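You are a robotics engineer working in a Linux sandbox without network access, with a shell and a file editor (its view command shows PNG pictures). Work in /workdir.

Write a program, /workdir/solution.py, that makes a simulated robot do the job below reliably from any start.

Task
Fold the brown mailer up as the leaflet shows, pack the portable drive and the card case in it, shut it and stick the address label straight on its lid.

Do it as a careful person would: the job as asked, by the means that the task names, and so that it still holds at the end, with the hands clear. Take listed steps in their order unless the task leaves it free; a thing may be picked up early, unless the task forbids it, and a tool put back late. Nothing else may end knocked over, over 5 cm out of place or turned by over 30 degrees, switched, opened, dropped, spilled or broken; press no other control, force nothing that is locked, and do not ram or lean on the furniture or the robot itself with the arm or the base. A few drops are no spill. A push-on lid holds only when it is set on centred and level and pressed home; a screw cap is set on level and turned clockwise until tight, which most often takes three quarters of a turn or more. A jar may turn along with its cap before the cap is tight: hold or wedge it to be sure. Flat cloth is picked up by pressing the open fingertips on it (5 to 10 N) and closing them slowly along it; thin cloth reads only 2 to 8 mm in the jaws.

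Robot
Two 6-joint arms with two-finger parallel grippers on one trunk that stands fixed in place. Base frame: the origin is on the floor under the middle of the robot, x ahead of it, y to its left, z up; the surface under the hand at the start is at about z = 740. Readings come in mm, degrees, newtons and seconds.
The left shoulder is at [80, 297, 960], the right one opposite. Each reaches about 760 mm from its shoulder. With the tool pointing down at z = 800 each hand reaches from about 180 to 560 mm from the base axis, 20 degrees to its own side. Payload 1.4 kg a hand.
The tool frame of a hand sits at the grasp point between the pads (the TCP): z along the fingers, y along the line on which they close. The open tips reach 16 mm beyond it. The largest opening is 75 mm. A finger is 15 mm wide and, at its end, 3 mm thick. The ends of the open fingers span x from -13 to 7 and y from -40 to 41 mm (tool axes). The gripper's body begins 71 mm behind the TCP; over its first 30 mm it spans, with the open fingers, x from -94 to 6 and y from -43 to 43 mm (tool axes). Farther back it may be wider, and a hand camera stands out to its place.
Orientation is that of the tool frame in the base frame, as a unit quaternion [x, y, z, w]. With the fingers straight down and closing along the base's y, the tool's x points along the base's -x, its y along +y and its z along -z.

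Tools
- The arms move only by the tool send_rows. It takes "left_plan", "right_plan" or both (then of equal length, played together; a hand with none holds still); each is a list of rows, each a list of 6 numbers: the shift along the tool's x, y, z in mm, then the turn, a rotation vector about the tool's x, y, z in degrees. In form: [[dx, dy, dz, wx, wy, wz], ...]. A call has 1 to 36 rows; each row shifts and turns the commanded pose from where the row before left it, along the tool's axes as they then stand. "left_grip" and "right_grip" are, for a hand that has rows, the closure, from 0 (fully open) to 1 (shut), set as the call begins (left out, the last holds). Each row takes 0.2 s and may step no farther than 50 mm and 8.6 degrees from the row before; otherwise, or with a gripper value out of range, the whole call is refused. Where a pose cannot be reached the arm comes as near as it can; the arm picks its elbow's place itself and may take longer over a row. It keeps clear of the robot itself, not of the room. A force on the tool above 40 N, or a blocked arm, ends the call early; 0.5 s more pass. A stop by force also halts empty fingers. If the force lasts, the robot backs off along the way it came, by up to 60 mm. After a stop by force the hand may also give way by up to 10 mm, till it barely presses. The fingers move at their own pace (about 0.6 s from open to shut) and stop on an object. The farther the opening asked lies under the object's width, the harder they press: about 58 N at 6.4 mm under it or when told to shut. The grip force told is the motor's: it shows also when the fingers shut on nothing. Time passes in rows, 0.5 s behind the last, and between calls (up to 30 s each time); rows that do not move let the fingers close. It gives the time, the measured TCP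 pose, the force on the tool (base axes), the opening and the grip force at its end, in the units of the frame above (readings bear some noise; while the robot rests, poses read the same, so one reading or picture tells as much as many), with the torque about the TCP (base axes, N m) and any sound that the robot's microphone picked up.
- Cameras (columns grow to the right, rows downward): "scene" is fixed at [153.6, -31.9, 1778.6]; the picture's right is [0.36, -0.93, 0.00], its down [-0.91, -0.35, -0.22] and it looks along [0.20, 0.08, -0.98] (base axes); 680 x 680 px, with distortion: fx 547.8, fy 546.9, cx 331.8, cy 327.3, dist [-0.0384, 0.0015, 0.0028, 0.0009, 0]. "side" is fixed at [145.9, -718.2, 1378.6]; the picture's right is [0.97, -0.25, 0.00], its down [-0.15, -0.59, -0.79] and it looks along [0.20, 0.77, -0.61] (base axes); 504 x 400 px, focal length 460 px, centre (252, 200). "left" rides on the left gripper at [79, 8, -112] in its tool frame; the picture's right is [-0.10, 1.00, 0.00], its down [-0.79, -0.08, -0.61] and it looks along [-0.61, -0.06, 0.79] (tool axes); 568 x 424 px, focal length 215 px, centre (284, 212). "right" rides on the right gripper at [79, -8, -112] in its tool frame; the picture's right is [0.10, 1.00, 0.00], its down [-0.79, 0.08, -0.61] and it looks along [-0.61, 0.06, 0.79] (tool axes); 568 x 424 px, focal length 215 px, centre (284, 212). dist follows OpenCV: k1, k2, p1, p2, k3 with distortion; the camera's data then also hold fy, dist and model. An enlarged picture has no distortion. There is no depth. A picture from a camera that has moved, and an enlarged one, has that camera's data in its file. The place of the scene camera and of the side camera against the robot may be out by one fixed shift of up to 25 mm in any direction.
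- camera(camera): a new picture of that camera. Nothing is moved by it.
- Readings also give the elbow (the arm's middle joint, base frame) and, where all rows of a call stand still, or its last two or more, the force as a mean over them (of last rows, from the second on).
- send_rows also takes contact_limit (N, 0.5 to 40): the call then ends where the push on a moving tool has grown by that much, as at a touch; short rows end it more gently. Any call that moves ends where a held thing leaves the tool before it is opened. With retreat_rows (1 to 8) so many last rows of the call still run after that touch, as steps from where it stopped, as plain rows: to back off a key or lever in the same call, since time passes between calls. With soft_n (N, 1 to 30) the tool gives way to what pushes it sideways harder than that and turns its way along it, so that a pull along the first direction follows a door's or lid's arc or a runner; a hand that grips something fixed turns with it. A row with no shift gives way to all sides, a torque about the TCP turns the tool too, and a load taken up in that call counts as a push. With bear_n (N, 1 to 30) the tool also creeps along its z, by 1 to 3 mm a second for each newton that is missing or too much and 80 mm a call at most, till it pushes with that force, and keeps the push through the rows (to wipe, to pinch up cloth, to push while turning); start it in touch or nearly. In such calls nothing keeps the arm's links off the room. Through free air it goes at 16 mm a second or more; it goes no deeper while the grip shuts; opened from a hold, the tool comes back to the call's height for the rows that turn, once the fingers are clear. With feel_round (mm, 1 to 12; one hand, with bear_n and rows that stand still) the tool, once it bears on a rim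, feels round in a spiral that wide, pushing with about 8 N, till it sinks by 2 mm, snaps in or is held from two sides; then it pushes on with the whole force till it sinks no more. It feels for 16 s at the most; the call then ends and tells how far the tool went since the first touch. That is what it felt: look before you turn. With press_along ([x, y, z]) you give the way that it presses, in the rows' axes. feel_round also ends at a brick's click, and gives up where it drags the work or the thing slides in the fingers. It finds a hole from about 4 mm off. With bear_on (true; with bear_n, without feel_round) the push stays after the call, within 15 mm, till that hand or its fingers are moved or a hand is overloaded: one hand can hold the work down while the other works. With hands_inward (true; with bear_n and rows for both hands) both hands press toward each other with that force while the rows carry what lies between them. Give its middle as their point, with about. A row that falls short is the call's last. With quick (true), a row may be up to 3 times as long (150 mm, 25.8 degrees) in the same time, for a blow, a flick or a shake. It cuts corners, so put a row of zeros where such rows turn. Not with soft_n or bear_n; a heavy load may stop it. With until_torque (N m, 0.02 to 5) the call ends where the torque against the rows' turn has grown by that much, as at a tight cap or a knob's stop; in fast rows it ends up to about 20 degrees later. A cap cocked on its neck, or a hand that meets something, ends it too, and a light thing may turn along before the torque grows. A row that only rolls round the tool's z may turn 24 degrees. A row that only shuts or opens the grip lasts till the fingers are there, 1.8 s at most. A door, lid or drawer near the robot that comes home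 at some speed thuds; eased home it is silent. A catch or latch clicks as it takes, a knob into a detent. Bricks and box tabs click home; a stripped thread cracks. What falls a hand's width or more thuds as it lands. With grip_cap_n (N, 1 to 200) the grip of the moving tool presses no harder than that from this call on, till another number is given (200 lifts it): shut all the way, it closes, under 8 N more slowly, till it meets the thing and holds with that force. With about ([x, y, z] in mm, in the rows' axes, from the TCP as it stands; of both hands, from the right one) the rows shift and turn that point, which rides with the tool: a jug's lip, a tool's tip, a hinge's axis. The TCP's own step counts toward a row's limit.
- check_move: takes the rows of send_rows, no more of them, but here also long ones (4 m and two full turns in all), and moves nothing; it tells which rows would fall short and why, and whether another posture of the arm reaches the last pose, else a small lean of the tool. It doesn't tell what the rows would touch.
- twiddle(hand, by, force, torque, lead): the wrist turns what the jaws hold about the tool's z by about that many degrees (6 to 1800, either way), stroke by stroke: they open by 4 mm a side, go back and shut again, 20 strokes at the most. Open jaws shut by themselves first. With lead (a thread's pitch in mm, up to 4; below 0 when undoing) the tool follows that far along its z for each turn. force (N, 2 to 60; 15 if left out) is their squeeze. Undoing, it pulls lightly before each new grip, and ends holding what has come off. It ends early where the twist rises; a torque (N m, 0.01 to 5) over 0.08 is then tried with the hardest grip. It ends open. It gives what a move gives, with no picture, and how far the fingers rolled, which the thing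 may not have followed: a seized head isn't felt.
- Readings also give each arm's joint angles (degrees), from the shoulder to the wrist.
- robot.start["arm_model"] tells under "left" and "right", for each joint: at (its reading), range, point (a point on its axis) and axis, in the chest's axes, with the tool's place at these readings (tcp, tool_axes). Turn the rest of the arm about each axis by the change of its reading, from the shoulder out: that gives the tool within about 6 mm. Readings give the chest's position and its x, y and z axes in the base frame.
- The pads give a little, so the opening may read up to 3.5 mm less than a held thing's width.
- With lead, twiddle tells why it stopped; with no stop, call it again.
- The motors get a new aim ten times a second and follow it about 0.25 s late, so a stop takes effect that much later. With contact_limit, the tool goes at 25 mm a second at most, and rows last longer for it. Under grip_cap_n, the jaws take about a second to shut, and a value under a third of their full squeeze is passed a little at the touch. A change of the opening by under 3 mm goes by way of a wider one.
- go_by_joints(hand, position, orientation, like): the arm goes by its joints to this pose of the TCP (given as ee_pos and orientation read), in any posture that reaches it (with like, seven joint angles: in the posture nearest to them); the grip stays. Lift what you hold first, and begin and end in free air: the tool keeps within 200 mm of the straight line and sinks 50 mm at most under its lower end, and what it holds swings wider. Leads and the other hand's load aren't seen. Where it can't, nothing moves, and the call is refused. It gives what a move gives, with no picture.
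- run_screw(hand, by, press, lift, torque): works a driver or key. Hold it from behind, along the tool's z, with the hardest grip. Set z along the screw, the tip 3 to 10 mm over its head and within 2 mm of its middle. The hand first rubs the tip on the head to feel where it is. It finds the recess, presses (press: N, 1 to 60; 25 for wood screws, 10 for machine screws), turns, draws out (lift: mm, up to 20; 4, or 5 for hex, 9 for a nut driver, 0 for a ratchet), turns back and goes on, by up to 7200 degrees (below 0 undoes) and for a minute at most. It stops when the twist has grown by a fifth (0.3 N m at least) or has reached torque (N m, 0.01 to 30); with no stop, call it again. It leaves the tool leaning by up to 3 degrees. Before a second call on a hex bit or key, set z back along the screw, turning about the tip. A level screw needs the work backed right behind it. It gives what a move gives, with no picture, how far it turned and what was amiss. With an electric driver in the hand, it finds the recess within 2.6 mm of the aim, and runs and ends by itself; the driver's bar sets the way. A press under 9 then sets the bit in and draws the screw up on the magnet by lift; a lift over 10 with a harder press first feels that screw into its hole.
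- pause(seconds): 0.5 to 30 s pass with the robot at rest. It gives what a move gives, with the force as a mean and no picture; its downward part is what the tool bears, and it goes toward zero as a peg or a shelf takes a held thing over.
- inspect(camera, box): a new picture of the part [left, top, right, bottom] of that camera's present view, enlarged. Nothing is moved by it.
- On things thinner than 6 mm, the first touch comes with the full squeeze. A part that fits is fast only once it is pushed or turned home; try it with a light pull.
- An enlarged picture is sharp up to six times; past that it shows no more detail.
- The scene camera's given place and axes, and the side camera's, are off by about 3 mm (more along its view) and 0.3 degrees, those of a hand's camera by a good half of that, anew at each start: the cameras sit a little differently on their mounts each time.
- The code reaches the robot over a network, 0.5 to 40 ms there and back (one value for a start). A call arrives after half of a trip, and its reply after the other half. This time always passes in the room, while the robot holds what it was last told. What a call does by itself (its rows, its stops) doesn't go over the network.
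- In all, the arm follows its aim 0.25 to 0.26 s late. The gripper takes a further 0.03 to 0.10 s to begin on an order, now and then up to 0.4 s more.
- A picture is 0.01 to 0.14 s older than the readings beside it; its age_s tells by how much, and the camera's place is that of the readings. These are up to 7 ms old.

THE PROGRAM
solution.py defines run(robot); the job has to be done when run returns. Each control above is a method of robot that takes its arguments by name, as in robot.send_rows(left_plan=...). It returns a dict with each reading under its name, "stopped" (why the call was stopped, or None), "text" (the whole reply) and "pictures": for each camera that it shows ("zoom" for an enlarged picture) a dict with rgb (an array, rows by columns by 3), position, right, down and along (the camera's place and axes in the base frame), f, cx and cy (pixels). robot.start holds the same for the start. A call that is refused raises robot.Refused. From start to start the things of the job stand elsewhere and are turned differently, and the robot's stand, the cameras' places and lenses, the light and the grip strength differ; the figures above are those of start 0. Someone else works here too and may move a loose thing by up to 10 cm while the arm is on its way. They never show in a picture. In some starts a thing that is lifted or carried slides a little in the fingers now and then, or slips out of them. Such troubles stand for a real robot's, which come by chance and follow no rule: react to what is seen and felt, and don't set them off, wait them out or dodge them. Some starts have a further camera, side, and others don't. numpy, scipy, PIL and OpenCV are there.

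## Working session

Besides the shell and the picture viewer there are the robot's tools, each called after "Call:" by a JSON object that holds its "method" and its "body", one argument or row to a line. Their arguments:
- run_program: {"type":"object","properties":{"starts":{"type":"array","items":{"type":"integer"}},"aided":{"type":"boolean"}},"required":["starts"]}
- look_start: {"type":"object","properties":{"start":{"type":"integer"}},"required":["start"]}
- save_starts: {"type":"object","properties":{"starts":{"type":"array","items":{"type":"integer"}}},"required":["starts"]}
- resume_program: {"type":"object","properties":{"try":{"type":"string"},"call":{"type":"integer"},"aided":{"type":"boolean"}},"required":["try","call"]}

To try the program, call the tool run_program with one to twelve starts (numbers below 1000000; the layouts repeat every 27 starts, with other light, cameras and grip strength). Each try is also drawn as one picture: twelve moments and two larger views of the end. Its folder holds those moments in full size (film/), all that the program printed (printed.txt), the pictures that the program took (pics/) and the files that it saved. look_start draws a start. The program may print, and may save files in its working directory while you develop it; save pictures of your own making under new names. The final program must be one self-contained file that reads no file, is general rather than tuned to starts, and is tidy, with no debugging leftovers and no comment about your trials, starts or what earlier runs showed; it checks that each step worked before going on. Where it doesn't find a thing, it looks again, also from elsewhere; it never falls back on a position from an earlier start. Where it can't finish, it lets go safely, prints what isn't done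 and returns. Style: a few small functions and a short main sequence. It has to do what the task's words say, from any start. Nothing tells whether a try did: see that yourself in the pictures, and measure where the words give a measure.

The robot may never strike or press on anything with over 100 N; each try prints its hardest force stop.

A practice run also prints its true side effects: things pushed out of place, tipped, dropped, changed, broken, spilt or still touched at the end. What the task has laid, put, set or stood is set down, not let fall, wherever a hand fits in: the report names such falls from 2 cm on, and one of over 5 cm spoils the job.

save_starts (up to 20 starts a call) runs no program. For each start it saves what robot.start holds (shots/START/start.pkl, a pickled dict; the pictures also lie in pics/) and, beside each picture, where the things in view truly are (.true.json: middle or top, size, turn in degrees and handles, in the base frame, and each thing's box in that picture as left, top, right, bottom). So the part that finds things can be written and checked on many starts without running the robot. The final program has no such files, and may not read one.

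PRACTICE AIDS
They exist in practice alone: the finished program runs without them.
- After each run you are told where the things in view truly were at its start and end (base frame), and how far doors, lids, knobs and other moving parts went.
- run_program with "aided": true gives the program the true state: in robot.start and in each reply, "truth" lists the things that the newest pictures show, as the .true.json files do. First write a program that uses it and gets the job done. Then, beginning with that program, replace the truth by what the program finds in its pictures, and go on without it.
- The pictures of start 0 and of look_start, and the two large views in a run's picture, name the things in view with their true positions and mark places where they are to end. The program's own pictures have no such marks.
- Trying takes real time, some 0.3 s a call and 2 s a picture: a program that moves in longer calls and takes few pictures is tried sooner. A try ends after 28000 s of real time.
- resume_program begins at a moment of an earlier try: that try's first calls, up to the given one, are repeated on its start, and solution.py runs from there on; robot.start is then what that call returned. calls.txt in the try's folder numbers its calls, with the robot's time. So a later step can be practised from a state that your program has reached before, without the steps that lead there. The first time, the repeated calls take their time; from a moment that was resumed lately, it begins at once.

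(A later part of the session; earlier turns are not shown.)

```bash
cd /workdir; cat dev/a_geom.py dev/b_see.py
```

```text
"""Folds a roll-end mailer, packs it, shuts it and labels it. Units: mm, degrees, newtons."""
import re
from contextlib import suppress
from functools import partial
from itertools import accumulate, product

import cv2
import numpy as np
from scipy.linalg import block_diag
from scipy.spatial.transform import Rotation

# ---------------------------------------------------------------- frames

X, Y, Z = np.eye(3)
TABLE = 740.0
SIDE = {"left": 1, "right": -1}
HAND = {1: "left", -1: "right"}
DOWN = np.diag([-1.0, 1.0, -1.0])


def vec(*values):
    return np.array(values, float)


def first(items):
    return items[0]


def unit(v):
    return v / np.maximum(np.linalg.norm(v, axis=-1, keepdims=True), 1e-9)


def sind(a):
    return np.sin(np.radians(a))


def cosd(a):
    return np.cos(np.radians(a))


def wrap(a, period=360.0):
    return (a + period / 2) % period - period / 2


def turn(vector):
    """Rotation matrix of a rotation vector."""
    return cv2.Rodrigues(np.radians(np.asarray(vector, float)))[0]


def turn_of(R):
    return np.degrees(Rotation.from_matrix(R[:3, :3]).as_rotvec())


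def pose(p=(0, 0, 0), R=np.eye(3)):
    T = np.eye(4)
    T[:3, :3], T[:3, 3] = R, p
    return T


def inv(T):
    return pose(-T[:3, :3].T @ T[:3, 3], T[:3, :3].T)


def apply(T, points):
    return np.asarray(points, float) @ T[:3, :3].T + T[:3, 3]


def about(point, vector):
    R = turn(vector)
    return pose(point - R @ point, R)


def turned(heading):
    return pose(R=turn(Z * heading))


def raised(T, height):
    return pose(height * Z) @ T


def on_table(x, y, heading):
    return pose((x, y, TABLE), turn(Z * heading))


def heading_of(T):
    return np.degrees(np.arctan2(T[1, 0], T[0, 0]))


# ---------------------------------------------------------------- the mailer's pattern
# Mailer frame: origin under the middle of the floor, x toward the lid, y to the left, z up.

HALF = 1.25
DEPTH, WIDTH, HEIGHT = 61.5, 98.3, 63.0
EAR, WING, LID = 95.0, 87.2, 120.0


def mirrored(half):
    return half + [(x, -y) for x, y in half[::-1]]


def pattern():
    """Each panel's parent, a point on its crease, the crease's axis and its outline when flat."""
    panels = {
        "floor": (None, (0, 0), X, mirrored([(-DEPTH, WIDTH), (DEPTH, WIDTH)])),
        "front": ("floor", (-DEPTH, 0), Y,
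                  mirrored([(-113, 0.1), (-116, 7.5), (-123.7, 10.5), (-123.7, EAR), (-DEPTH, EAR)])),
        "back": ("floor", (DEPTH, 0), -Y, mirrored([(DEPTH, EAR), (124.6, EAR)])),
        "lid": ("back", (124.6, 0), -Y, mirrored([(124.6, WING), (244.6, WING)])),
        "flap": ("lid", (244.6, 0), -Y,
                 mirrored([(244.6, 83), (279, 83), (287.5, 81.3), (294.6, 76.6), (299.3, 69.4), (301, 61)])),
    }
    ear = [(64.5, EAR), (64.5, 147.5), (68.3, 151.5), (106, 151.5), (119.5, 126), (121.7, EAR)]
    wing = [(127.5, WING), (128.6, 95), (133, 104.5), (140, 114), (150, 123), (162, 131.5), (178, 141.2),
            (218.6, 141.2), (238, WING)]

    def strip(*half):
        return list(half) + [(-x, y) for x, y in half[::-1]]

    sided = {
        "front ear": ("front", EAR, [(-x, y) for x, y in ear]),
        "back ear": ("back", EAR, ear),
        "wing": ("lid", WING, wing),
        "outer": ("floor", WIDTH, strip((61, WIDTH), (62.7, 104), (62.7, 161.3))),
        "top": ("outer", 161.3, strip((58.5, 161.3), (58.3, 168))),
        "inner": ("top", 168, strip((58.3, 168), (55.3, 228.3), (44, 228.3), (42, 231.5), (22, 231.5), (20, 228.3))),
    }
    for s in (1, -1):
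        for name, (parent, crease, outline) in sided.items():
            panels[name, s] = (parent if parent in panels else (parent, s), (0, s * crease), s * X,
                               [(x, s * y) for x, y in outline])
    return {name: (parent, vec(*crease, HALF), axis, np.array([(x, y, HALF) for x, y in outline]))
            for name, (parent, crease, axis, outline) in panels.items()}


PANELS = pattern()


def folded(angles):
    """Pose of each panel in the mailer frame for these crease angles."""
    poses = {None: np.eye(4)}
    for name, (parent, crease, axis, _) in PANELS.items():
        poses[name] = poses[parent] @ about(crease, axis * angles.get(name, 0.0))
    return poses


def inside(outline, points):
    a, b = outline[:, None, :2], np.roll(outline, 1, 0)[:, None, :2]
    x, y = points[:, 0], points[:, 1]
    spans = (a[..., 1] > y) != (b[..., 1] > y)
    cut = a[..., 0] + (y - a[..., 1]) * (b[..., 0] - a[..., 0]) / (b[..., 1] - a[..., 1] + 1e-12)
    return (spans & (x < cut)).sum(0) % 2 == 1


def rim_samples(spacing=5.0):
    """Points along the panels' outlines: each one's panel, place, outward direction, and whether it lies on a cut."""
    samples = []
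    for i, (name, (parent, _, _, outline)) in enumerate(PANELS.items()):
        joined = [panel[3] for other, panel in PANELS.items() if name == panel[0] or other == parent]
        ahead = np.roll(outline, -1, 0)
        sense = np.sign(np.cross(outline, ahead)[:, 2].sum())
        for a, b in zip(outline, ahead):
            n, outward = int(np.linalg.norm(b - a) / spacing), sense * np.cross(unit(b - a), Z)
            points = a + (b - a) * (np.arange(n)[:, None] + 0.5) / max(n, 1)
            creased = np.any([inside(other, points + outward) for other in joined], 0)
            samples += [(i, point, outward, not crease) for point, crease in zip(points, creased)]
    return [np.array(column) for column in zip(*samples)]


RIM = rim_samples()


def on_panels(poses, owners, points):
    """Where points of the flat pattern lie when their panels have these poses."""
    T = np.array([poses[name] for name in PANELS])[owners]
    return np.einsum("nij,nj->ni", T[:, :3, :3], points) + T[:, :3, 3]


def covered(poses, eye, points, before=np.inf):
    """Which rays from the eye through the points meet a panel (with before: that far ahead of the point)."""
    hit = np.zeros(len(points), bool)
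    reach = np.linalg.norm(points - eye, axis=1)
    for name, panel in PANELS.items():
        T = inv(poses[name])
        e, p = apply(T, eye), apply(T, points)
        t = (HALF - e[2]) / (p[:, 2] - e[2] + 1e-9)
        near = (t > 0) & (((1 - t) * reach > before) | np.isinf(before))
        hit |= near & inside(panel[3], e + t[:, None] * (p - e))
    return hit
# ---------------------------------------------------------------- pictures

# A tint: the weights of the logarithms of red, green and blue, the least value of that sum that counts,
# and a faint and a clear contrast in it.
CARD, PAPER = ((1, 0, -1), -0.35, 0.1, 0.4), ((1.5, 0, -0.5), 0, 0.0, 0.4)
THINGS = {"drive": ((89, 52, 2, 15), ((-1, 0, 1), 0, 0.2, 0.65)),
          "card case": ((69, 44, 2, 14), ((-0.7, 1.7, -1), 0, 0.2, 0.55)),
          "label": ((90, 70, 75, 75), ((0, 0.5, 0.5), 0, 0.3, 1.1))}
LEAFLET = 208.5
SLOTS, PACKING_LEANS = {"drive": (4, -28), "card case": (4, 35)}, (-28, -36)


class View:
    """A picture with its camera; self.T places the camera in the base frame."""

    def __init__(self, picture):
        self.rgb = picture["rgb"]
        axes = np.stack([picture["right"], picture["down"], picture["along"]], 1)
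        self.T = pose(picture["position"], Rotation.from_matrix(axes).as_matrix())
        self.f = vec(picture["f"], picture.get("fy", picture["f"]))
        self.centre = vec(picture["cx"], picture["cy"]) - 0.5
        self.dist = picture.get("dist", np.zeros(5))
        self.log = np.log(cv2.GaussianBlur(self.rgb.astype(np.float32), (0, 0), 0.7) + 6)
        self.warmth, self.light = self.log[..., 0] - self.log[..., 2], self.log[..., :2].mean(-1)
        self.clear = np.ones(self.rgb.shape[:2], np.float32)

    def pixels(self, seen):
        """Pixels of points given in the camera's own frame."""
        x, y = (seen[..., i] / np.maximum(seen[..., 2], 1.0) for i in (0, 1))
        k1, k2, p1, p2, k3 = self.dist
        r = np.minimum(x * x + y * y, 2.0)
        gain = 1 + k1 * r + k2 * r ** 2 + k3 * r ** 3
        bent = [x * gain + 2 * p1 * x * y + p2 * (r + 2 * x * x), y * gain + p1 * (r + 2 * y * y) + 2 * p2 * x * y]
        return np.stack(bent, -1) * self.f + self.centre

    def project(self, points):
        return self.pixels(apply(inv(self.T), points))

    def hide(self, parts, margin):
        """Marks the pixels that these convex parts cover as not to be trusted."""
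        for part in parts:
            seen = apply(inv(self.T), part)
            if (seen[:, 2] > 20).sum() > 2:
                hull = cv2.convexHull(np.clip(self.pixels(seen[seen[:, 2] > 20]), -5e3, 5e3).astype(np.int32))
                cv2.fillConvexPoly(self.clear, hull, 0)
                cv2.polylines(self.clear, [hull], True, 0, 2 * margin)

    def sample(self, image, pixels):
        grid = np.clip(pixels, -1e4, 1e4).astype(np.float32)
        return cv2.remap(image, grid[..., 0], grid[..., 1], cv2.INTER_LINEAR, borderValue=0)


def outline_points(poses, eye, cuts=False):
    """The points of the mailer's outline as seen from the eye: their panels, places when flat and outward directions.
    With cuts, the points of the raised cut edges that face the eye instead."""
    owners, points, outward, cut = RIM
    rays = unit(points - np.array([apply(inv(poses[name]), eye) for name in PANELS])[owners])
    across = np.cross(rays, np.cross(Z, outward))
    shown = np.linalg.norm(across, axis=1) > 0.5
    across = unit(across) * np.where(np.sum(across * outward, 1) < 0, -1, 1)[:, None]
    edge = points + HALF * np.sign(across[:, 2:]) * Z * (not cuts)
    if cuts:
        shown &= cut & (np.sum(rays * outward, 1) < -0.55) & (on_panels(poses, owners, edge)[:, 2] > 8)
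    for out, before, card in [(0, 1, False)] if cuts else [(1, np.inf, False), (4, np.inf, False), (-4, np.inf, True)]:
        shown[shown] = covered(poses, eye, on_panels(poses, owners[shown], (edge + out * across)[shown]), before) == card
    return owners[shown], edge[shown], across[shown]


def place_parts(parts, poses, offset=0.0):
    owners, edge, across = parts
    return on_panels(poses, owners, edge + offset * across)


def find_edges(view, at, normal, span):
    """Along each normal: how far off the step from card to no card lies, and whether there is one."""
    steps = np.arange(-span - 2, span + 2.01, 0.5)
    line = at[:, None] + steps[:, None] * normal[:, None]
    profile = view.sample(view.warmth, line)
    drop = profile[:, :-8] - profile[:, 8:]
    drop[(drop > 1.3)] = 0
    best = np.argmax(drop * (1 - 0.3 * np.abs(steps[4:-4]) / span), 1)
    rows = np.arange(len(at))[:, None]
    window = profile[rows, best[:, None] + np.arange(9)]
    slope = np.maximum(window[:, :-1] - window[:, 1:], 0) ** 2 + 1e-12
    shift = steps[best] + 0.25 + 0.5 * (slope @ np.arange(8)) / slope.sum(1)
    visible = view.sample(view.clear, line).min(1) > 0.99
    return shift, visible & (drop[rows[:, 0], best] > 0.2), visible


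def find_cuts(view, at, normal, span):
    """Along each normal: how far off a cut edge lies, as a dark line or the zigzag of its flutes, and whether there is one."""
    steps = np.arange(-span - 3, span + 3.01, 0.5)
    line = at[:, None] + steps[:, None] * normal[:, None]
    along = normal[:, None, ::-1] * (1, -1)
    light = np.array([view.sample(view.light, line + side * along) for side in np.arange(-3.5, 4)])
    dark, rough = (profile[:, 6:-6] - np.maximum(profile[:, :-12], profile[:, 12:])
                   for profile in (-light.mean(0), np.abs(np.diff(light, 2, axis=0)).mean(0)))
    ridge = np.maximum(dark, 0) + 6 * rough
    best = np.argmax(ridge * (1 - 0.3 * np.abs(steps[6:-6]) / span), 1)
    visible = view.sample(view.clear, line).min(1) > 0.99
    return steps[6:-6][best], visible & (ridge[np.arange(len(at)), best] > 0.12), visible


def match_outline(views, places, poses, span):
    """Seeks the mailer's edges within this many pixels of where they should be; places are its poses in the cameras.
    Returns the matches and how many points were sought."""
    matches, sought = [], 0
    for (i, view), finder in product(enumerate(views), (find_edges, find_cuts)):
        parts = outline_points(poses, inv(places[i])[:3, 3], finder is find_cuts)
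        if len(parts[0]):
            at, beside = (view.pixels(apply(places[i], place_parts(parts, poses, out))) for out in (0, 1))
            normal = unit(beside - at)
            shift, good, visible = finder(view, at, normal, span)
            matches.append((i, parts, good, normal, np.sum(at * normal, 1) + shift))
            sought += visible.sum()
    return matches, max(sought, 20)


def evidence_of(found, sought):
    return found - 1.5 * (sought - found)


def rough_evidence(views, places, poses):
    matches, sought = match_outline(views, places, poses, 3)
    return evidence_of(sum(match[2].sum() for match in matches), sought)


def fit_outline(views, model, prior, spans, start):
    """Fits model(x) -> (the mailer's pose in each camera, its panels' poses) to the outline; x has mean 0 and this prior.
    Returns the evidence for the fit, the share of the outline that was found, x and its covariance."""
    x, firmness = np.array(start, float), np.linalg.inv(prior)
    for span in spans:
        matches, sought = match_outline(views, *model(x), span)

        def misses(y):
            places, poses = model(y)
            return np.concatenate([(np.sum(views[i].pixels(apply(places[i], place_parts(parts, poses))) * normal, 1) - aim)[good]
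                                   for i, parts, good, normal, aim in matches] + [[]])

        miss = misses(x)
        J = np.stack([(misses(x + 0.1 * d) - miss) / 0.1 for d in np.eye(len(x))], 1)
        step = np.zeros(len(x))
        for scale in (span / 2, span / 3, span / 4, span / 4):
            weight = 0.5 / (1 + ((miss + J @ step) / scale) ** 2) ** 2
            information = J.T @ (weight[:, None] * J) + firmness
            step = -np.linalg.solve(information, J.T @ (weight * miss) + firmness @ x)
        x = x + step
    found = np.sum(np.abs(miss + J @ step) < 1.2)
    return evidence_of(found, sought), found / sought, x, np.linalg.inv(information)


def search(view, tint, inner, outer, centre, spans, steps):
    """Tries a shape at all places (x, y, heading) of a grid. Returns the share of its outline that shows
    its colour at the inner points and not at the outer ones, and the place where that share is greatest."""
    weights, least, faint, clear = tint
    image = np.maximum(view.log @ np.float32(weights), np.float32(least))
    xs, ys, headings = (c + np.arange(-(span // step), span // step + 1) * step
                        for c, span, step in zip(centre, spans, steps))
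    places, found = corners(xs, ys, [TABLE]), []
    for heading in headings:
        a, b = (view.project(places[:, None] + points @ turn(Z * heading).T) for points in (inner, outer))
        trust = view.sample(view.clear, a) * view.sample(view.clear, b)
        contrast = np.clip((view.sample(image, a) - view.sample(image, b) - faint) / (clear - faint), -0.3, 1.3)
        share = np.sum(trust * np.tanh(1.5 * contrast), 1) / np.maximum(trust.sum(1), 0.6 * len(inner))
        found.append((share.max(), (*places[share.argmax(), :2], heading)))
    return max(found)


def find_mailer(view, place, angles, spans):
    poses = folded(angles)
    for margin, steps in ((11, (12, 12, 4)), (5, (4, 4, 1.5))):
        parts = outline_points(poses, apply(inv(on_table(*place)), view.T[:3, 3]))
        if len(parts[0]) < 3:
            return 0.0, place
        inner, outer = (place_parts(parts, poses, offset)[::3] for offset in (-margin, margin))
        share, place = search(view, CARD, inner, outer, place, spans, steps)
        spans = np.multiply(steps, 1.5)
    return share, vec(*place)


def find_blank(view, angles):
    return find_mailer(view, (350, 0, 0), angles, (180, 250, 48))


def block_outline(size, eye, margin):
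    """Points just inside and just outside the outline of a block (length, width, bottom, top) seen from the eye."""
    inner, outer = [], []
    for axis, sign, along in product((0, 1), (1, -1), np.linspace(-0.36, 0.36, 7)):
        out, edge = np.eye(3)[axis] * sign, np.eye(3)[1 - axis] * along * size[1 - axis]
        edge = edge + out * size[axis] / 2 + Z * (size[2] if eye @ out > size[axis] / 2 else size[3])
        inner.append(edge - min(margin, 4) * out)
        outer.append(edge + margin * out)
    return np.array(inner), np.array(outer)


def find_block(view, thing, place, spans, lift=0.0):
    size, tint = THINGS[thing]
    size = np.add(size, (0, 0, lift, lift))
    stages = ((9, (6, 6, 12), [1]), (4, (2, 2, 3), [1]), (2.5, (0.7, 0.7, 1), (0.92, 0.96, 1, 1.04)))
    for margin, steps, scales in stages:
        eye = apply(inv(on_table(*place)), view.T[:3, 3])
        flat = size if margin < 9 else (*size[:2], np.mean(size[2:]), np.mean(size[2:]))
        blur = 2 * np.linalg.norm(eye) / view.f[0]
        outlines = [block_outline(np.multiply(flat, (scale, scale, 1, 1)), eye, max(margin, blur)) for scale in scales]
        share, place = max(search(view, tint, *outline, place, spans, steps) for outline in outlines)
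        spans = np.multiply(steps, 2)
    return share, vec(*place)


def find_leaflet(view):
    """The middle of the foot of the leaflet, which leans at the back of the bench."""
    up = vec(sind(14), 0, cosd(14))
    edge = [(y * Y, up) for y in np.linspace(-200, 200, 24)]
    edge += [(LEAFLET * s * Y + h * up, -s * Y) for s in HAND for h in np.linspace(10, 200, 12)]
    edge, inward = np.array(edge).transpose(1, 0, 2)
    return search(view, PAPER, edge + 5 * inward, edge - 5 * inward, (700, -100, 0), (170, 190, 0), (3, 3, 1))
```

```bash
cd /workdir; cat dev/c_arm.py dev/d_rig.py
```

```text
# ---------------------------------------------------------------- the arms

class Stuck(Exception):
    """A step could not be brought to its end."""


class Beaten(Exception):
    """A step has failed again and again."""


def need(condition, reason, failure=Stuck):
    if not condition:
        raise failure(reason)


WRIST = vec(44.1, 0, 166.3)
TIP = vec(0, 0, 16)
BAR = vec(6, 0, -57)
AXES = (2, 1, 1, 1, 0, 2)
STIFFNESS = vec(250, 450, 300, 18, 14, 7) * 1000 * np.radians(1) ** 2
LIMITS = np.array([(-140, 140), (-88, 118), (16, 175), (-88, 88), (-88, 88), (-118, 118)], float)


def hand(x, y, z, heading=0.0, lean_x=0.0, lean_y=0.0):
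    """A tool pose by its fingertips' place, the heading of the fingers' broad side and the hand's lean."""
    R = turn((-lean_y, lean_x, 0)) @ turn(Z * heading) @ DOWN
    return pose(vec(x, y, z) - R @ TIP, R)


def hand_values(T):
    up = -T[:3, 2]
    lean = unit(up[:2]) * np.degrees(np.arccos(np.clip(up[2], -1, 1)))
    return vec(*apply(T, TIP), heading_of(turn((lean[1], -lean[0], 0)) @ T[:3, :3] @ DOWN), *lean)


def joints_for(s, T):
    """Joint angles (azimuth, shoulder, elbow, pitch, yaw, roll) that put hand s at the poses T."""
    wrist = T[:, :3, 3] - T[:, :3, :3] @ WRIST - vec(60, 300 * s, 960)
    azimuth = np.degrees(np.arctan2(wrist[:, 1], wrist[:, 0]))
    M = Rotation.from_euler("z", -azimuth[:, None], degrees=True).as_matrix() @ T[:, :3, :3]
    pitch = np.degrees(np.arctan2(M[:, 0, 2], M[:, 2, 2])) % 360
    yaw = -np.degrees(np.arcsin(np.clip(M[:, 1, 2], -1, 1)))
    roll = np.degrees(np.arctan2(M[:, 1, 0], M[:, 1, 1]))
    out, up = np.hypot(wrist[:, 0], wrist[:, 1]) - 20 - 74 * sind(pitch), wrist[:, 2] - 74 * cosd(pitch)
    reach = np.hypot(out, up)
    bend = np.degrees(np.arccos(np.clip((reach ** 2 - 264 ** 2 - 252.25 ** 2) / (2 * 264 * 252.25), -1, 1)))
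    shoulder = np.degrees(np.arctan2(out, up) - np.arctan2(252.25 * sind(bend), 264 + 252.25 * cosd(bend)))
    beyond = np.maximum(reach - 516.25, 0)
    return np.stack([azimuth, shoulder, bend + 13.76 - beyond, pitch - shoulder - bend - 13.76, yaw, roll], 1)


def joint_room(s, T):
    """How far the joints stay from their ends at each of the poses T."""
    q = joints_for(s, np.array(T))
    return np.minimum(q - LIMITS[:, 0], LIMITS[:, 1] - q).min(1)


def elbow(s, poses):
    """The elbow's least bend at these poses. A stretched arm strays from its readings."""
    return joints_for(s, np.array(poses))[:, 2].min()


def frames_of(s, q):
    steps = [pose((60, 300 * s, 960), turn(Z * q[0])), pose(20 * X, turn(Y * q[1])),
             pose(264 * Z, turn(Y * (q[2] - 13.76))), pose(252.25 * Z, turn(Y * (q[3] + 13.76))),
             pose(74 * Z, turn(X * q[4])), pose(R=turn(Z * q[5]))]
    return list(accumulate(steps, np.matmul))


def joint_frames(s, T):
    return frames_of(s, joints_for(s, T[None])[0])


def feasible(s, T):
    """T, or where a joint is at its end, the pose that turns about the fingertips as that joint demands."""
    tip = apply(T, TIP)
    for _ in range(40):
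        q = joints_for(s, T[None])[0]
        if joint_room(s, [T])[0] >= 0:
            return T
        if q[2] < LIMITS[2, 0]:
            T = about(tip, 0.5 * unit(np.cross(T[:3, 2], tip - vec(60, 300 * s, 960)))) @ T
        else:
            T = frames_of(s, np.clip(q, LIMITS[:, 0] + 0.3, LIMITS[:, 1] - 0.3))[-1] @ pose(WRIST)
            T = pose(tip - apply(T, TIP)) @ T
    raise Stuck(f"a pose lies beyond the {HAND[s]} arm's reach")


def twist(axis, point, centre):
    return np.r_[np.radians(np.cross(axis, centre - point)), axis]


# What an arm's readings may miss: joint offsets, sag, shift and tilt of its mount, shift of its camera.
FAULT_SIGMA = np.r_[1, 1, 1, 4, 2.5, 2.2, 0.3, 0.3, 1, 0.6, 0.5, 18, 5, 4, 0.6, 0.8, 1.8, 1.8, 1.8]


def fault_effects(s, T, camera=False):
    """How each fault shifts and turns the tool (or its camera) about the TCP."""
    frames, tcp = joint_frames(s, T), T[:3, 3]
    weight = apply(T, (-54, 0, -126))
    joints = [twist(F[:3, axis], F[:3, 3], tcp) for F, axis in zip(frames, AXES)]
    sag = [j * (np.cross(F[:3, 3] - weight, Z) @ j[3:]) / 100 for F, j in zip(frames[1:], joints[1:])]
    tilt = [twist(axis, frames[0][:3, 3], tcp) for axis in (X, Y)]
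    return np.vstack([joints, sag, np.eye(3, 6), tilt, np.c_[T[:3, :3].T * camera, np.zeros((3, 3))]]).T


def fault_prior(s):
    """The faults' covariance: in the middle of its range an arm reads its tool's place nearly true."""
    cov, E = np.diag(FAULT_SIGMA ** 2), fault_effects(s, hand(370, 220 * s, TABLE + 130))[:3]
    return cov - cov @ E.T @ np.linalg.inv(E @ cov @ E.T + 9 * np.eye(3)) @ E @ cov


def nudged(T, change, centre):
    return pose(change[:3]) @ about(centre, change[3:]) @ T


def give(s, T, force, point):
    """How far the command must lie beyond pose T (shift and turn) to push with this force at this point."""
    joints = np.array([twist(F[:3, axis], F[:3, 3], point) for F, axis in zip(joint_frames(s, T), AXES)])
    return (joints[:, :3] @ force / STIFFNESS) @ joints


def corners(x, y, z):
    return np.array(list(product(x, y, z)), float)


def hand_parts(s, opening):
    """Corner points, in the tool frame, of convex parts that together hold the hand; the last two are its camera."""
    sections = [(16, -6, 2.5), (-14, -32, 7), (-35, -50, 15), (-52, -95, 23), (-72, -95, 38)]
    parts = []
    for side in (1, -1):
        rings = [corners((6, x), (side * opening / 2, side * (opening / 2 + t)), [z]) for z, x, t in sections]
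        parts += [np.vstack(rings[:3]), np.vstack(rings[2:])]
    return parts + [corners((-95, 6), (-50, 50), (-71, -101)), corners((-80, -8), (-36, 36), (-101, -200)),
                    corners((-10, 80), (-5 + 5 * s, 5 + 5 * s), (-125, -142)),
                    corners((72, 103), (8 * s - 14, 8 * s + 14), (-112, -144))]


# The upper arm, the forearm, the wrist and its motor, each in the frame of its joint.
LINKS = [(1, corners((-45, 45), (-45, 45), (-45, 309))), (2, corners((-38, 38), (-38, 38), (-38, 285))),
         (3, corners((-32, 32), (-38, 38), (-32, 106))), (3, corners((-102, -25), (-31, 31), (25, 106)))]


def arm_parts(s, T, opening):
    frames = joint_frames(s, T)
    return [apply(T, part) for part in hand_parts(s, opening)] + [apply(frames[i], part) for i, part in LINKS]


CHEST = corners((-100, 150), (-400, 400), (TABLE, 897))


def room(s, poses, opening=0.0):
    """The least, over these poses, of the joints' room (degrees) and a third of the arm's distance from the chest."""
    parts = [part for T in poses for i, part in enumerate(arm_parts(s, T, opening)) if i != 8]
    skin = np.vstack([(part[:, None] + part).reshape(-1, 3) / 2 for part in parts])
    return min(joint_room(s, poses).min(), np.maximum(skin - CHEST.max(0), CHEST.min(0) - skin).max(1).min() / 3)


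def roomiest(options, room_of, wanted=6.0):
    """The first option that leaves the room wanted, else the one that leaves most; and that room."""
    rooms = []
    for option in options:
        rooms.append(room_of(option))
        if rooms[-1] >= wanted:
            break
    return options[np.argmax(rooms)], max(rooms)


def unstretched(s, T):
    """T, drawn toward the shoulder till the elbow is well bent."""
    inward = pose(10 * unit((vec(60, 300 * s, 0) - T[:3, 3]) * (1, 1, 0)))
    while elbow(s, [T]) < 64:
        T = inward @ T
    return T


# ---------------------------------------------------------------- the robot, and what it believes

FAULTS = {1: slice(0, 19), -1: slice(19, 38), "scene": slice(38, 44), "mailer": slice(44, 47)}
FAR = 50.0


class Rig:
    """Moves the hands to true poses; keeps one Gaussian belief about the arms' faults, the scene camera's
    and the mailer's place, and refines it with every picture."""

    def __init__(self, robot):
        self.robot, self.reply = robot, robot.start
        self.scene = View(robot.start["pictures"]["scene"])
        self.aim = {s: self.reading(s) for s in HAND}
        self.cov = block_diag(fault_prior(1), fault_prior(-1), np.diag([12, 12, 12, 0.3, 0.3, 0.3, 30, 30, 10]) ** 2)
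        self.mean = np.zeros(len(self.cov))
        self.angles = {name: 0.0 for name in PANELS if name != "floor"}
        self.clicks, self.packed, self.rests, self.places = 0, False, {}, {}

    @property
    def mailer(self):
        return on_table(*self.mean[FAULTS["mailer"]])

    def reading(self, s):
        quaternion = self.reply[HAND[s] + "_orientation"]
        return pose(self.reply[HAND[s] + "_ee_pos"], Rotation.from_quat(quaternion).as_matrix())

    def opening(self, s):
        return self.reply[HAND[s] + "_grip_width"]

    def load(self, s):
        return self.reply[HAND[s] + "_wrist_force"][2]

    def felt(self, s):
        """The force on a hand in the mailer's axes, mirrored for the right one."""
        return self.reply[HAND[s] + "_wrist_force"] @ self.mailer[:3, :3] * (1, s, 1)

    def short(self, s, T):
        """How far a hand's fingertips are from where T has them."""
        return apply(T, TIP) - apply(self.where(s), TIP)

    def corrected(self, s, T):
        """Where a hand truly is when it reads T."""
        return nudged(T, fault_effects(s, T) @ self.mean[FAULTS[s]], T[:3, 3])

    def aim_for(self, s, T):
        aim = T
        for _ in range(3):
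            aim = aim @ inv(self.corrected(s, aim)) @ T
        return aim

    def where(self, s):
        return self.corrected(s, self.reading(s))

    def aimed(self, s):
        return self.corrected(s, self.aim[s])

    def room(self, s, poses, opening=0.0):
        """The arm keeps clear of the chest by its readings, so both these and its true poses need room."""
        return room(s, poses + [self.aim_for(s, T) for T in poses], opening)

    def within_reach(self, s, T, axis=Y, wanted=6.0):
        """T, turned about this axis through the fingertips by as little as the arm needs."""
        poses = [about(apply(T, TIP), axis * lean) @ T for lean in sorted(range(-30, 31, 2), key=abs)]
        return roomiest(poses, lambda option: self.room(s, [option]), wanted)[0]

    def at(self, s, x, y, z, heading=0.0, lean_x=0.0, lean_y=0.0):
        """A pose in the mailer's frame, given as for the left hand and mirrored for the right."""
        return self.within_reach(s, self.mailer @ hand(x, s * y, z, s * heading, lean_x, s * lean_y), self.mailer[:3, 1])

    def row_poses(self, paths, step):
        """Poses, row by row, through each hand's waypoints; the hands pass their waypoints together."""
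        last = {s: hand_values(self.aim[s]) for s in paths}
        poses = {s: [] for s in paths}
        for i in range(max(map(len, paths.values()))):
            goal = {s: hand_values(feasible(s, path[min(i, len(path) - 1)])) for s, path in paths.items()}
            change = np.array([goal[s] - last[s] for s in paths])
            turning = np.hypot(change[:, 3], np.linalg.norm(change[:, 4:], axis=1)).max()
            n = int(max(np.linalg.norm(change[:, :3], axis=1).max() / step, turning / 6.5)) + 1
            for s in paths:
                poses[s] += [feasible(s, hand(*values)) for values in np.linspace(last[s], goal[s], n + 1)[1:]]
            last = goal
        return poses

    def play(self, poses, **orders):
        """Sends one call's rows. Returns why they were stopped, if they were."""
        for s, path in poses.items():
            rows = [inv(a) @ b for a, b in zip([self.aim[s]] + path, path)]
            orders[HAND[s] + "_plan"] = [np.r_[row[:3, 3], turn_of(row)].round(4).tolist() for row in rows]
        pressed = {s: self.reading(s) for s in HAND if self.load(s) > 10}
        try:
            self.reply = self.robot.send_rows(**orders)
        except self.robot.Refused as refusal:
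            raise Stuck(str(refusal))
        self.aim.update({s: path[-1] for s, path in poses.items()})
        self.clicks += self.reply["text"].count("click")
        shortfalls = [float(mm) for mm in re.findall(r"short by ([\d.]+) mm", self.reply["text"])]
        if self.reply["stopped"] or max(shortfalls, default=0) > 10:
            self.aim = {s: pressed.get(s, self.reading(s)) for s in HAND}
            return self.reply["stopped"] or "a hand fell short of its aim"

    def move(self, paths, step=40, grip=None, wait=0, carrying=False, **orders):
        """Takes each hand along its path in rows of this many mm, after setting its grip."""
        poses = self.row_poses({s: [self.aim_for(s, T) for T in path] for s, path in paths.items()}, step)
        for s in paths:
            poses[s] += [poses[s][-1]] * wait
            if grip is not None:
                orders[HAND[s] + "_grip"] = float(grip)
        idle, slips = {s: [self.aim[s]] for s in HAND if s not in paths}, 0
        while any(poses.values()):
            stop = self.play({s: path[:36] for s, path in poses.items()}, **orders)
            if not stop:
                poses = {s: path[36:] for s, path in poses.items()}
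            elif "left the tool" in stop and not carrying and slips < 8:
                row, slips = int(re.search(r"row (\d+)|$", stop)[1] or 1), slips + 1
                poses = self.row_poses({**idle, **{s: path[min(row, len(path)) - 1:] for s, path in poses.items()}}, 12)
            else:
                raise Stuck(stop)

    def reach(self, s, T, **options):
        """Moves to T in free air, and makes up for what the joints' friction leaves."""
        self.move({s: [T]}, **options)
        for _ in range(2):
            if np.linalg.norm(self.short(s, T)) > 2:
                self.move({s: [pose(0.8 * self.short(s, T)) @ self.aimed(s)]}, step=3, carrying=options.get("carrying", False))

    def grip(self, s, closure, force=200):
        aims = dict(self.aim)
        if self.play({s: [self.aim[s]] * 5}, grip_cap_n=force, **{HAND[s] + "_grip": float(closure)}):
            self.play(self.row_poses({s: [T] for s, T in aims.items()}, 12))

    def touch(self, s, T, start=7.0, lowest=-9.0, stride=2.0, **options):
        """Lowers the hand from above T till it bears on something. Returns T at the height of that touch."""
        for height in np.arange(start, lowest, -stride):
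            self.move({s: [pose(height * Z) @ T]}, step=15, **options)
            if self.load(s) > 4.5:
                break
        return pose((self.where(s)[2, 3] - T[2, 3]) * Z) @ T

    def pushing(self, s, T, force, part=TIP):
        """The aim at which this part of the hand, held at T, presses with this force (mailer's axes, mirrored)."""
        point = apply(T, part)
        return nudged(T, give(s, T, self.mailer[:3, :3] @ (vec(1, s, 1) * force), point), point)

    def bearing(self, s, force, counter=(0, 0)):
        """The aim at which a hand that rests on the mailer presses it down, and counters the other one's push."""
        T, part = self.rests[s]
        return self.pushing(s, T, (*counter, -force), part)

    def settle(self, *hands):
        """The record of a command drifts in contact and is lost at a stop; in free air the command is about where the hand is."""
        for s in hands:
            off = inv(self.aim[s]) @ self.reading(s)
            self.aim[s] = self.aim[s] @ pose(0.7 * off[:3, 3], turn(0.7 * turn_of(off)))

    def view(self, camera, centre=None, radius=None):
        """A new picture of a hand's camera or of the scene camera, which may be enlarged round a point."""
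        name = HAND.get(camera, camera)
        if radius and camera == "scene":
            half = radius * self.scene.f[0] / np.linalg.norm(centre - self.scene.T[:3, 3])
            middle = np.clip(self.scene.project(centre), half, np.array(self.scene.rgb.shape[1::-1]) - half)
            box = np.r_[middle - half, middle + half].round().astype(int).tolist()
            view = View(self.robot.inspect(camera=name, box=box)["pictures"]["zoom"])
        else:
            view = View(self.robot.camera(camera=name)["pictures"][name])
        view.camera, view.read = camera, view.T
        view.pivot = (self.reading(camera) if camera in HAND else view.T)[:3, 3]
        view.effects = np.zeros((6, len(self.mean)))
        view.effects[:, FAULTS[camera]] = fault_effects(camera, self.reading(camera), True) if camera in HAND else np.eye(6)
        view.T = nudged(view.read, view.effects @ self.mean, view.pivot)
        for s in HAND:
            parts = arm_parts(s, self.where(s), self.opening(s))
            view.hide(parts[:6] if s == camera else parts, 5)
        view.hide([CHEST], 5)
        return view

    def first_guess(self, views, angles):
        """Searches each view for the mailer. Returns the shifts of the cameras and of the mailer that explain it."""
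        believed = self.mean[FAULTS["mailer"]]
        found = [find_mailer(view, believed, angles, (132, 132, 36)) for view in views]
        best = max(zip(found, views), key=lambda f: f[0][0] + 0.2 * (f[1].camera == "scene"))[0][1]
        shifts = []
        for view, (share, place) in zip(views, found):
            D = on_table(*best) @ inv(on_table(*place)) if share > 0.3 else np.eye(4)
            shifts += [apply(D, view.pivot) - view.pivot, turn_of(D)]
        return np.concatenate(shifts + [best - believed])

    def fit(self, views, guesses, moved, crease):
        """The best fit among the guesses, and among all angles of this crease if one is named:
        its evidence, the share of the outline found, and the new belief."""
        cov = self.cov.copy()
        cov[FAULTS["mailer"], FAULTS["mailer"]] += np.diag([moved, moved, moved / 3]) ** 2
        H = np.vstack([view.effects for view in views] + [np.eye(len(cov))[FAULTS["mailer"]]])
        play = [vec(0.8, 0.8, 0.8, 0.35, 0.35, 0.25) * (1 if view.camera in HAND else 0.05) for view in views]
        spread = H @ cov @ H.T + np.diag(np.r_[np.concatenate(play), 0, 0, 0] ** 2)
        poses = folded({**self.angles, **guesses[0]})
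        bent = [12 if any(name in guess for guess in guesses) else 3 if poses[name][2, 2] < 0.97 else 1 for name in self.angles]
        prior, gain = block_diag(spread, np.diag(bent) ** 2), cov @ H.T @ np.linalg.inv(spread)
        expected, n = H @ self.mean, len(H)

        def placed(x):
            z = expected + x[:n]
            return [inv(nudged(v.read, z[6 * i:6 * i + 6], v.pivot)) @ on_table(*z[-3:]) for i, v in enumerate(views)]

        def refined(angles, start, spans):
            def bent_by(x):
                return {name: angles[name] + change for name, change in zip(self.angles, x[n:])}

            fit = fit_outline(views, lambda x: (placed(x), folded(bent_by(x))), prior, spans, np.r_[start, [0] * len(bent)])
            return *fit, bent_by(fit[2])

        start = self.first_guess(views, {**self.angles, **guesses[0]}) if moved >= FAR else np.zeros(n)
        fits = [refined({**self.angles, **guess}, start, (20, 12, 7, 4, 2.5, 2)) for guess in guesses]
        if crease:
            *_, x, _, angles = max(fits, key=first)
            trials = [{**angles, crease: angle} for angle in range(-25, 116, 5)]
            fits.append(refined(max(trials, key=lambda trial: rough_evidence(views, placed(x), folded(trial))), x[:n], (5, 3, 2)))
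        evidence, share, x, left, angles = max(fits, key=first)
        return evidence, share, self.mean + gain @ x[:n], cov - gain @ (spread - left[:n, :n]) @ gain.T, angles

    def look(self, cameras, *guesses, moved=3.0, crease=None):
        """Fits the mailer to new pictures. It may have moved by so much, and the creases that the guesses name
        may be far off their last angles. Tells whether it was found."""
        centre = apply(self.mailer, (np.interp(self.angles["back"], (0, 90), (90, 20)), 0, 40))
        views = [self.view(camera, centre, 320) for camera in cameras]
        evidence, share, *belief = self.fit(views, guesses or [{}], moved, crease)
        if share < 0.8 and moved < FAR:
            far = self.fit(views, guesses or [{}], FAR, crease)
            share, *belief = far[1:] if far[0] > evidence + 40 else (share, *belief)
        if share > 0.5:
            self.mean, self.cov, self.angles = belief
        self.views, self.share = views, share
        return share > 0.5
```

```bash
cd /workdir; cat dev/e_bench.py
```

```text
# ---------------------------------------------------------------- the bench

READY = (-20, 230, 130, -25, -8, 28)
PINS = {1: (-13, 32, -95, -19, 12), -1: (-15, 32, 0, -34, 14)}
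LOOKOUTS = ((290, 390, 230), (450, 290, 210), (330, 150, 230))
PRESS, TRIES, FOUND, EASY = 20.0, 4, 0.5, 1.0


def go(rig, s, *places, **options):
    rig.move({s: [rig.at(s, *place) for place in places]}, **options)


def dwell(rig, seconds):
    """A fold that is held sets further."""
    rig.reply = rig.robot.pause(seconds=seconds)
    rig.clicks += rig.reply["text"].count("click")


def aside(rig, s, place=READY):
    """A pose beside the mailer, however that is turned."""
    u, v, z, heading, lean_x, lean_y = place
    x, y = rig.mailer[:2, 3]
    T = hand(max(x, 350) + u, s * max(s * y + v, -60), TABLE + z, s * heading, lean_x, s * lean_y)
    return rig.within_reach(s, unstretched(s, T))


def see(rig, *guesses, moved=4.0, crease=None):
    """Takes both hands aside and looks at the mailer; from other places too, till it is made out."""
    for place in (READY, (-70, 190, 190, 0, -10, 25), (0, 270, 200, -70, -10, 30)):
        rig.move({s: [aside(rig, s, place)] for s in HAND})
        rig.settle(*HAND)
        if rig.look([1, -1, "scene"], *guesses, moved=moved, crease=crease):
            return
    raise Stuck("the mailer cannot be made out")


def locate(rig, thing, hands, finder):
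    """Looks for a thing from one place after another."""
    for x, y, z in LOOKOUTS:
        rig.move({s: [rig.within_reach(s, hand(x, s * y, TABLE + z, 0, -10, 0))] for s in hands})
        for camera in ("scene", *hands):
            share, place = finder(rig.view(camera)); say(rig, thing, camera, share, place)
            if share > FOUND:
                rig.places[thing] = vec(*place)
                return rig.places[thing]
    raise Stuck(f"the {thing} is nowhere to be seen")


def locate_loose(rig, thing):
    s, place, spans = (-1, (470, -400, 0), (230, 220, 48)) if thing == "label" else (1, (430, 230, 0), (300, 280, 90))
    locate(rig, thing, [s], lambda view: find_block(view, thing, place, spans))


def calibrate(rig):
    """Shows the flat mailer to each hand's camera from several sides."""
    for s in HAND:
        rig.move({-s: [aside(rig, -s, (-20, 330, 170, -60, 0, 10))], s: [aside(rig, s)]}, grip=1)
        for i, place in enumerate(((-20, 120, 120, -90, 0, 25), (70, 70, 100, 0, -25, 0),
                                   (-10, 10, 100, -45, 0, 0), (30, 60, 100, 50, 0, 10))):
            rig.move({s: [aside(rig, s, place)]})
            rig.look([s, "scene"], moved=2 if i else FAR)
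    see(rig)


def survey(rig):
    rig.mean[FAULTS["mailer"]] = locate(rig, "mailer", HAND, lambda view: find_blank(view, rig.angles))
    calibrate(rig)
    locate(rig, "leaflet", HAND, find_leaflet)
    for thing in THINGS:
        locate_loose(rig, thing)


# For each part of the work: how far ahead and to the right of the mailer's middle it needs room.
ROOM = {"flat": ((310, 155), (75, 270)), "walls": ((85, 262),), "right side": ((125, 345), (105, 392)),
        "packing": ((215, 175),), "lid": ((215, 175),), "label": ((70, 190),)}


def station(rig, work):
    """Where the mailer should lie for this work: in both arms' reach, clear of the leaflet and the label's feeder."""
    far, middle, _ = rig.places["leaflet"]
    x = {"flat": np.clip(385, far - 372, far - 312), "walls": min(408, far - 205), "right side": min(400, far - 205),
         "packing": 370, "lid": min(370, far - 238), "label": 490}[work]
    y = np.clip(middle + 40, -100, -25) if work == "flat" else -25
    feeder = apply(on_table(*rig.places["label"]), corners(np.linspace(-45, 97, 20), np.linspace(-60, 60, 17), [0]))
    for ahead, aside in ROOM[work]:
        y = feeder[feeder[:, 0] < x + ahead, 1].max(initial=y - aside) + aside
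    return on_table(x, y, 12 * (work == "label"))


def plant(rig, s, x, y, *lean, height=3, grip=1.0, force=PRESS):
    """Presses the fingertips on the card, or on what lies on it up to this height."""
    go(rig, s, (x, y, 110, *lean), (x, y, height + 22, *lean), grip=grip, grip_cap_n=200)
    rig.rests[s] = rig.touch(s, rig.at(s, x, y, height, *lean), lowest=-6 - height), TIP
    rig.move({s: [rig.bearing(s, force)]}, step=12)


def hold_down(rig, s, *place, **options):
    plant(rig, s, *place, **options)
    confirm(rig, -s)


def confirm(rig, camera):
    before = rig.mailer
    rig.look([camera, "scene"])
    need(np.linalg.norm((rig.mailer - before)[:2, 3]) < 10, "the mailer has been moved")


def let_up(rig, s, height=110):
    T, _ = rig.rests.pop(s)
    rig.move({s: [T, raised(T, 12)]}, step=10)
    rig.move({s: [raised(T, height)]})
    rig.settle(s)


def halfway(start, goal):
    """A place on the mailer's way that keeps it off the label's feeder."""
    return on_table(min(start[0, 3], goal[0, 3]), max(start[1, 3], goal[1, 3]), (heading_of(start) + heading_of(goal)) / 2)


def turnable(rig):
    return all(rig.angles["outer", s] < 15 for s in HAND)


def tow(rig, goals, slack):
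    """Takes fingertips that bear on the card to these poses; the aims run ahead by as much as friction demands."""
    leads = {s: apply(rig.aimed(s), TIP) - apply(rig.where(s), TIP) for s in goals}
    for _ in range(14):
        rig.move({s: [pose(leads[s]) @ goals[s] if s in goals else aside(rig, s)] for s in HAND}, step=10)
        shorts = {s: rig.short(s, T) * (1, 1, 0) for s, T in goals.items()}
        if np.linalg.norm(list(shorts.values()), axis=1).max() < slack:
            break
        for s, short in shorts.items():
            leads[s] = np.clip(leads[s] + short + 0.3 * (rig.load(s) - 9) * Z, -60, 60)


def drag(rig, goal):
    """Slides the mailer along under the fingertips, which cling to it better than the table does.
    Turning it takes both hands, on the side flaps."""
    ahead = np.clip(370 - min(rig.mailer[0, 3], goal[0, 3]), 0, 100) * (rig.angles["back"] < 10)
    spots = {s: (ahead, 140, -90, 0, 15) for s in HAND} if turnable(rig) else {1: PINS[1]}
    for s, spot in spots.items():
        plant(rig, s, *spot, height=3 + 17 * rig.packed, force=9)
    tips = {s: apply(inv(rig.mailer) @ rig.where(s), TIP) * (1, s, 1) for s in spots}
    for place, slack in ((halfway(rig.mailer, goal), 20), (goal, 3)):
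        rig.mean[FAULTS["mailer"]] = *place[:2, 3], heading_of(place)
        tow(rig, {s: rig.at(s, *tips[s], *spot[2:]) for s, spot in spots.items()}, slack)
    rig.rests.update({s: (rig.where(s), TIP) for s in spots})
    rig.move({s: [rig.bearing(s, 5)] for s in spots}, step=8)
    for s in spots:
        let_up(rig, s)


def lies_at(rig, goal, slack=12.0):
    off = inv(goal) @ rig.mailer
    return np.hypot(*off[:2, 3]) < slack and abs(heading_of(off)) < slack / 3


def bring(rig, work, mover=drag, slack=12.0):
    for tries_left in range(TRIES, -1, -1):
        goal = station(rig, work)
        if mover is drag and not turnable(rig):
            goal = pose(goal[:3, 3], rig.mailer[:3, :3])
        if lies_at(rig, goal, slack if tries_left else 2 * slack):
            return
        need(tries_left, "the mailer cannot be slid to where there is room", Beaten)
        attempt(rig, mover, goal)
        see(rig, moved=FAR)


def withdraw(rig):
    """Lets go of the card and takes the hands back the way their fingers point, then up; or else straight up."""
    for s in sorted(HAND, key=lambda s: s in rig.rests):
        rig.rests.pop(s, None)
        for back in (60, 0, 0):
            with suppress(Stuck):
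                if apply(rig.where(s), TIP)[2] < TABLE + 250 and rig.opening(s) < 60:
                    rig.move({s: [rig.where(s)]}, grip=1 - (rig.opening(s) + 12) / 75, grip_cap_n=200, wait=3)
                T = rig.where(s) @ pose((0, 0, -back))
                rig.move({s: [T, raised(T, max(TABLE + 130 - apply(T, TIP)[2], 0))]}, step=15)
                rig.settle(s)
                break


def attempt(rig, action, *arguments):
    """Runs an action; where it gets stuck, frees the hands. Tells whether it ran to its end."""
    try:
        action(rig, *arguments)
        return True
    except Stuck as reason:
        print(f"Backing off, as {reason}."); peek(rig, 'stuck')
        withdraw(rig)
        return False


# ---------------------------------------------------------------- the drive and the card case

def footprint(thing, place):
    length, width = THINGS[thing][0][:2]
    return apply(on_table(*place), corners(np.linspace(-0.5, 0.5, 5) * length, np.linspace(-0.5, 0.5, 3) * width, [0]))


def zones(rig, thing):
    """Outlines of where a loose thing must not lie: where the mailer and the hands will go, the leaflet,
    the other thing, and beyond the bench's edges."""
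    far, middle, _ = rig.places["leaflet"]
    flat, parts = station(rig, "flat"), []
    blank = np.vstack([apply(folded(rig.angles)[name], panel[3]) for name, panel in PANELS.items()])
    parts.append(apply(rig.mailer, blank))
    if rig.angles["back"] < 20:
        parts = [np.vstack([apply(T, blank) for T in (rig.mailer, halfway(rig.mailer, flat), flat)]),
                 apply(flat, corners((150, 245), (0, 255), [0]))]
    parts += [corners((0, 500), (-900, 900), [0]), corners((far - 20, 1200), (-900, middle + 255), [0]),
              corners((far + 90, 1200), (-900, 900), [0]), corners((0, 1200), (middle + 485, 1200), [0])]
    parts += [footprint(other, rig.places[other]) for other in SLOTS if other != thing]
    return [cv2.convexHull(np.float32(part[:, :2])) for part in parts]


def clearance(outlines, thing, place):
    return min(-cv2.pointPolygonTest(outline, (x, y), True)
               for outline in outlines for x, y, _ in footprint(thing, place))


def grasp_on(place, way):
    """The left hand across a thing that lies at this place."""
    flip, lean, tilt = way
    return on_table(*place) @ turned(flip) @ hand(0, 0, 6 + abs(tilt) / 6, 0, lean, tilt)


def way_for(rig, places, leans):
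    """A way to grasp that the arm can take at the first place and keep, without its tilt, at the others;
    and the room that it leaves, which a stretched elbow brings down to EASY."""
    def room_of(way):
        grasps = [grasp_on(places[0], way)] + [grasp_on(place, (0, way[1], 0)) for place in places[1:]]
        poses = [raised(T, height) for T in grasps for height in (0, 55)]
        return min(rig.room(1, poses, 75), np.interp(elbow(1, poses), (16, 52, 64), (0, EASY, 5)))

    return roomiest([(flip, lean, tilt) for tilt in (0, -7, 7, -14, 14) for lean in leans for flip in (0, 180)], room_of, 5)


def sight(rig, thing, goal, leans):
    """Hovers over a thing till it is seen twice in the same place. Returns the grasp and its lean."""
    for looks in range(2 * TRIES):
        place = rig.places[thing]
        way, ease = way_for(rig, [place, goal], leans)
        need(ease > 0, f"the {thing} lies out of reach")
        T = grasp_on(place, way)
        over = [raised(rig.aimed(1), max(TABLE + 100 - rig.aimed(1)[2, 3], 0)), raised(T, 90)]
        rig.move({1: over * bool(np.linalg.norm(rig.short(1, T)[:2]) > 20) + [raised(T, 55 - 10 * (looks % 2))]}, grip=0)
        rig.settle(1)
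        view = rig.view(1)
        share, seen = max((find_block(view, thing, place, spans) for spans in ((12, 12, 12), (120, 120, 90))), key=first); say(rig, thing, 1, share, seen)
        if share < FOUND:
            locate_loose(rig, thing)
            continue
        rig.places[thing] = vec(*seen[:2], place[2] + wrap(seen[2] - place[2], 180))
        if looks and np.abs(rig.places[thing] - place).max() < 5:
            return grasp_on(rig.places[thing], way), way[1]
    raise Stuck(f"the {thing} is not where it was seen")


def set_down(rig, thing, end):
    """Lowers a held thing till it stands, and lets it go."""
    rig.touch(1, end, start=apply(rig.where(1), TIP)[2] - apply(end, TIP)[2] - 3, stride=3, carrying=True)
    rig.grip(1, 1 - (THINGS[thing][0][1] + 8) / 75); say(rig, 1, 'set')
    rig.move({1: [raised(rig.where(1), 30)]}, step=10)


def carry(rig, thing, goal, leans, way_in):
    """Picks a thing up and sets it down at the goal; way_in(pose at the goal) gives the waypoints to it."""
    T, lean = sight(rig, thing, goal, leans)
    width = THINGS[thing][0][1]
    rig.reach(1, raised(T, 20), grip=max(1 - (width + 20) / 75, 0), step=15)
    rig.move({1: [raised(rig.aimed(1), -20)]}, step=8)
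    need(rig.short(1, T)[2] > -5, f"a finger came down on the {thing}")
    rig.grip(1, 1, force=30); say(rig, 1, 'gripped')
    need(abs(rig.opening(1) - width) < 5, f"the jaws missed the {thing}")
    end = grasp_on(goal, (0, lean, 0))
    try:
        rig.move({1: [raised(T, 30), *way_in(end)]}, step=20, carrying=True)
    except Stuck:
        if rig.opening(1) > width - 6 and "left the tool" not in rig.reply["text"]:
            set_down(rig, thing, raised(rig.where(1), end[2, 3] - rig.where(1)[2, 3]))
        raise
    rig.places[thing] = vec(*goal)
    need(rig.opening(1) > width - 6, f"the {thing} slipped out of the jaws")
    set_down(rig, thing, end)


def out_of_the_way(rig, thing):
    place = rig.places[thing]
    return clearance(zones(rig, thing), thing, place) > 5 and way_for(rig, [place], PACKING_LEANS)[1] > EASY


def set_aside(rig, thing):
    """Moves a thing to the far left of the bench, lying as it will be packed."""
    outlines, middle = zones(rig, thing), rig.places["leaflet"][1]
    places = [(x, y, 0) for x in range(540, 700, 10) for y in middle + np.arange(150, 470, 10)]
    goal = max(places, key=lambda place: min(clearance(outlines, thing, place), 20) + place[1] / 100
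               - max(np.hypot(place[0] - 60, place[1] - 300) - 500, 0) / 8); say(rig, thing, 'goal', clearance(outlines, thing, goal), goal)
    leans = (-28, -40, -50, -15, 0, 12, 25)
    if way_for(rig, [rig.places[thing], goal], leans)[1] <= 0:
        goal = (340, rig.places[thing][1], 0)
    carry(rig, thing, goal, leans, lambda end: [raised(end, 30), raised(end, 16)])
    sight(rig, thing, goal, PACKING_LEANS)


def clear_bench(rig):
    for thing in sorted(SLOTS, key=lambda thing: -rig.places[thing][0]) * TRIES:
        if not out_of_the_way(rig, thing):
            attempt(rig, set_aside, thing)
    see(rig)
```

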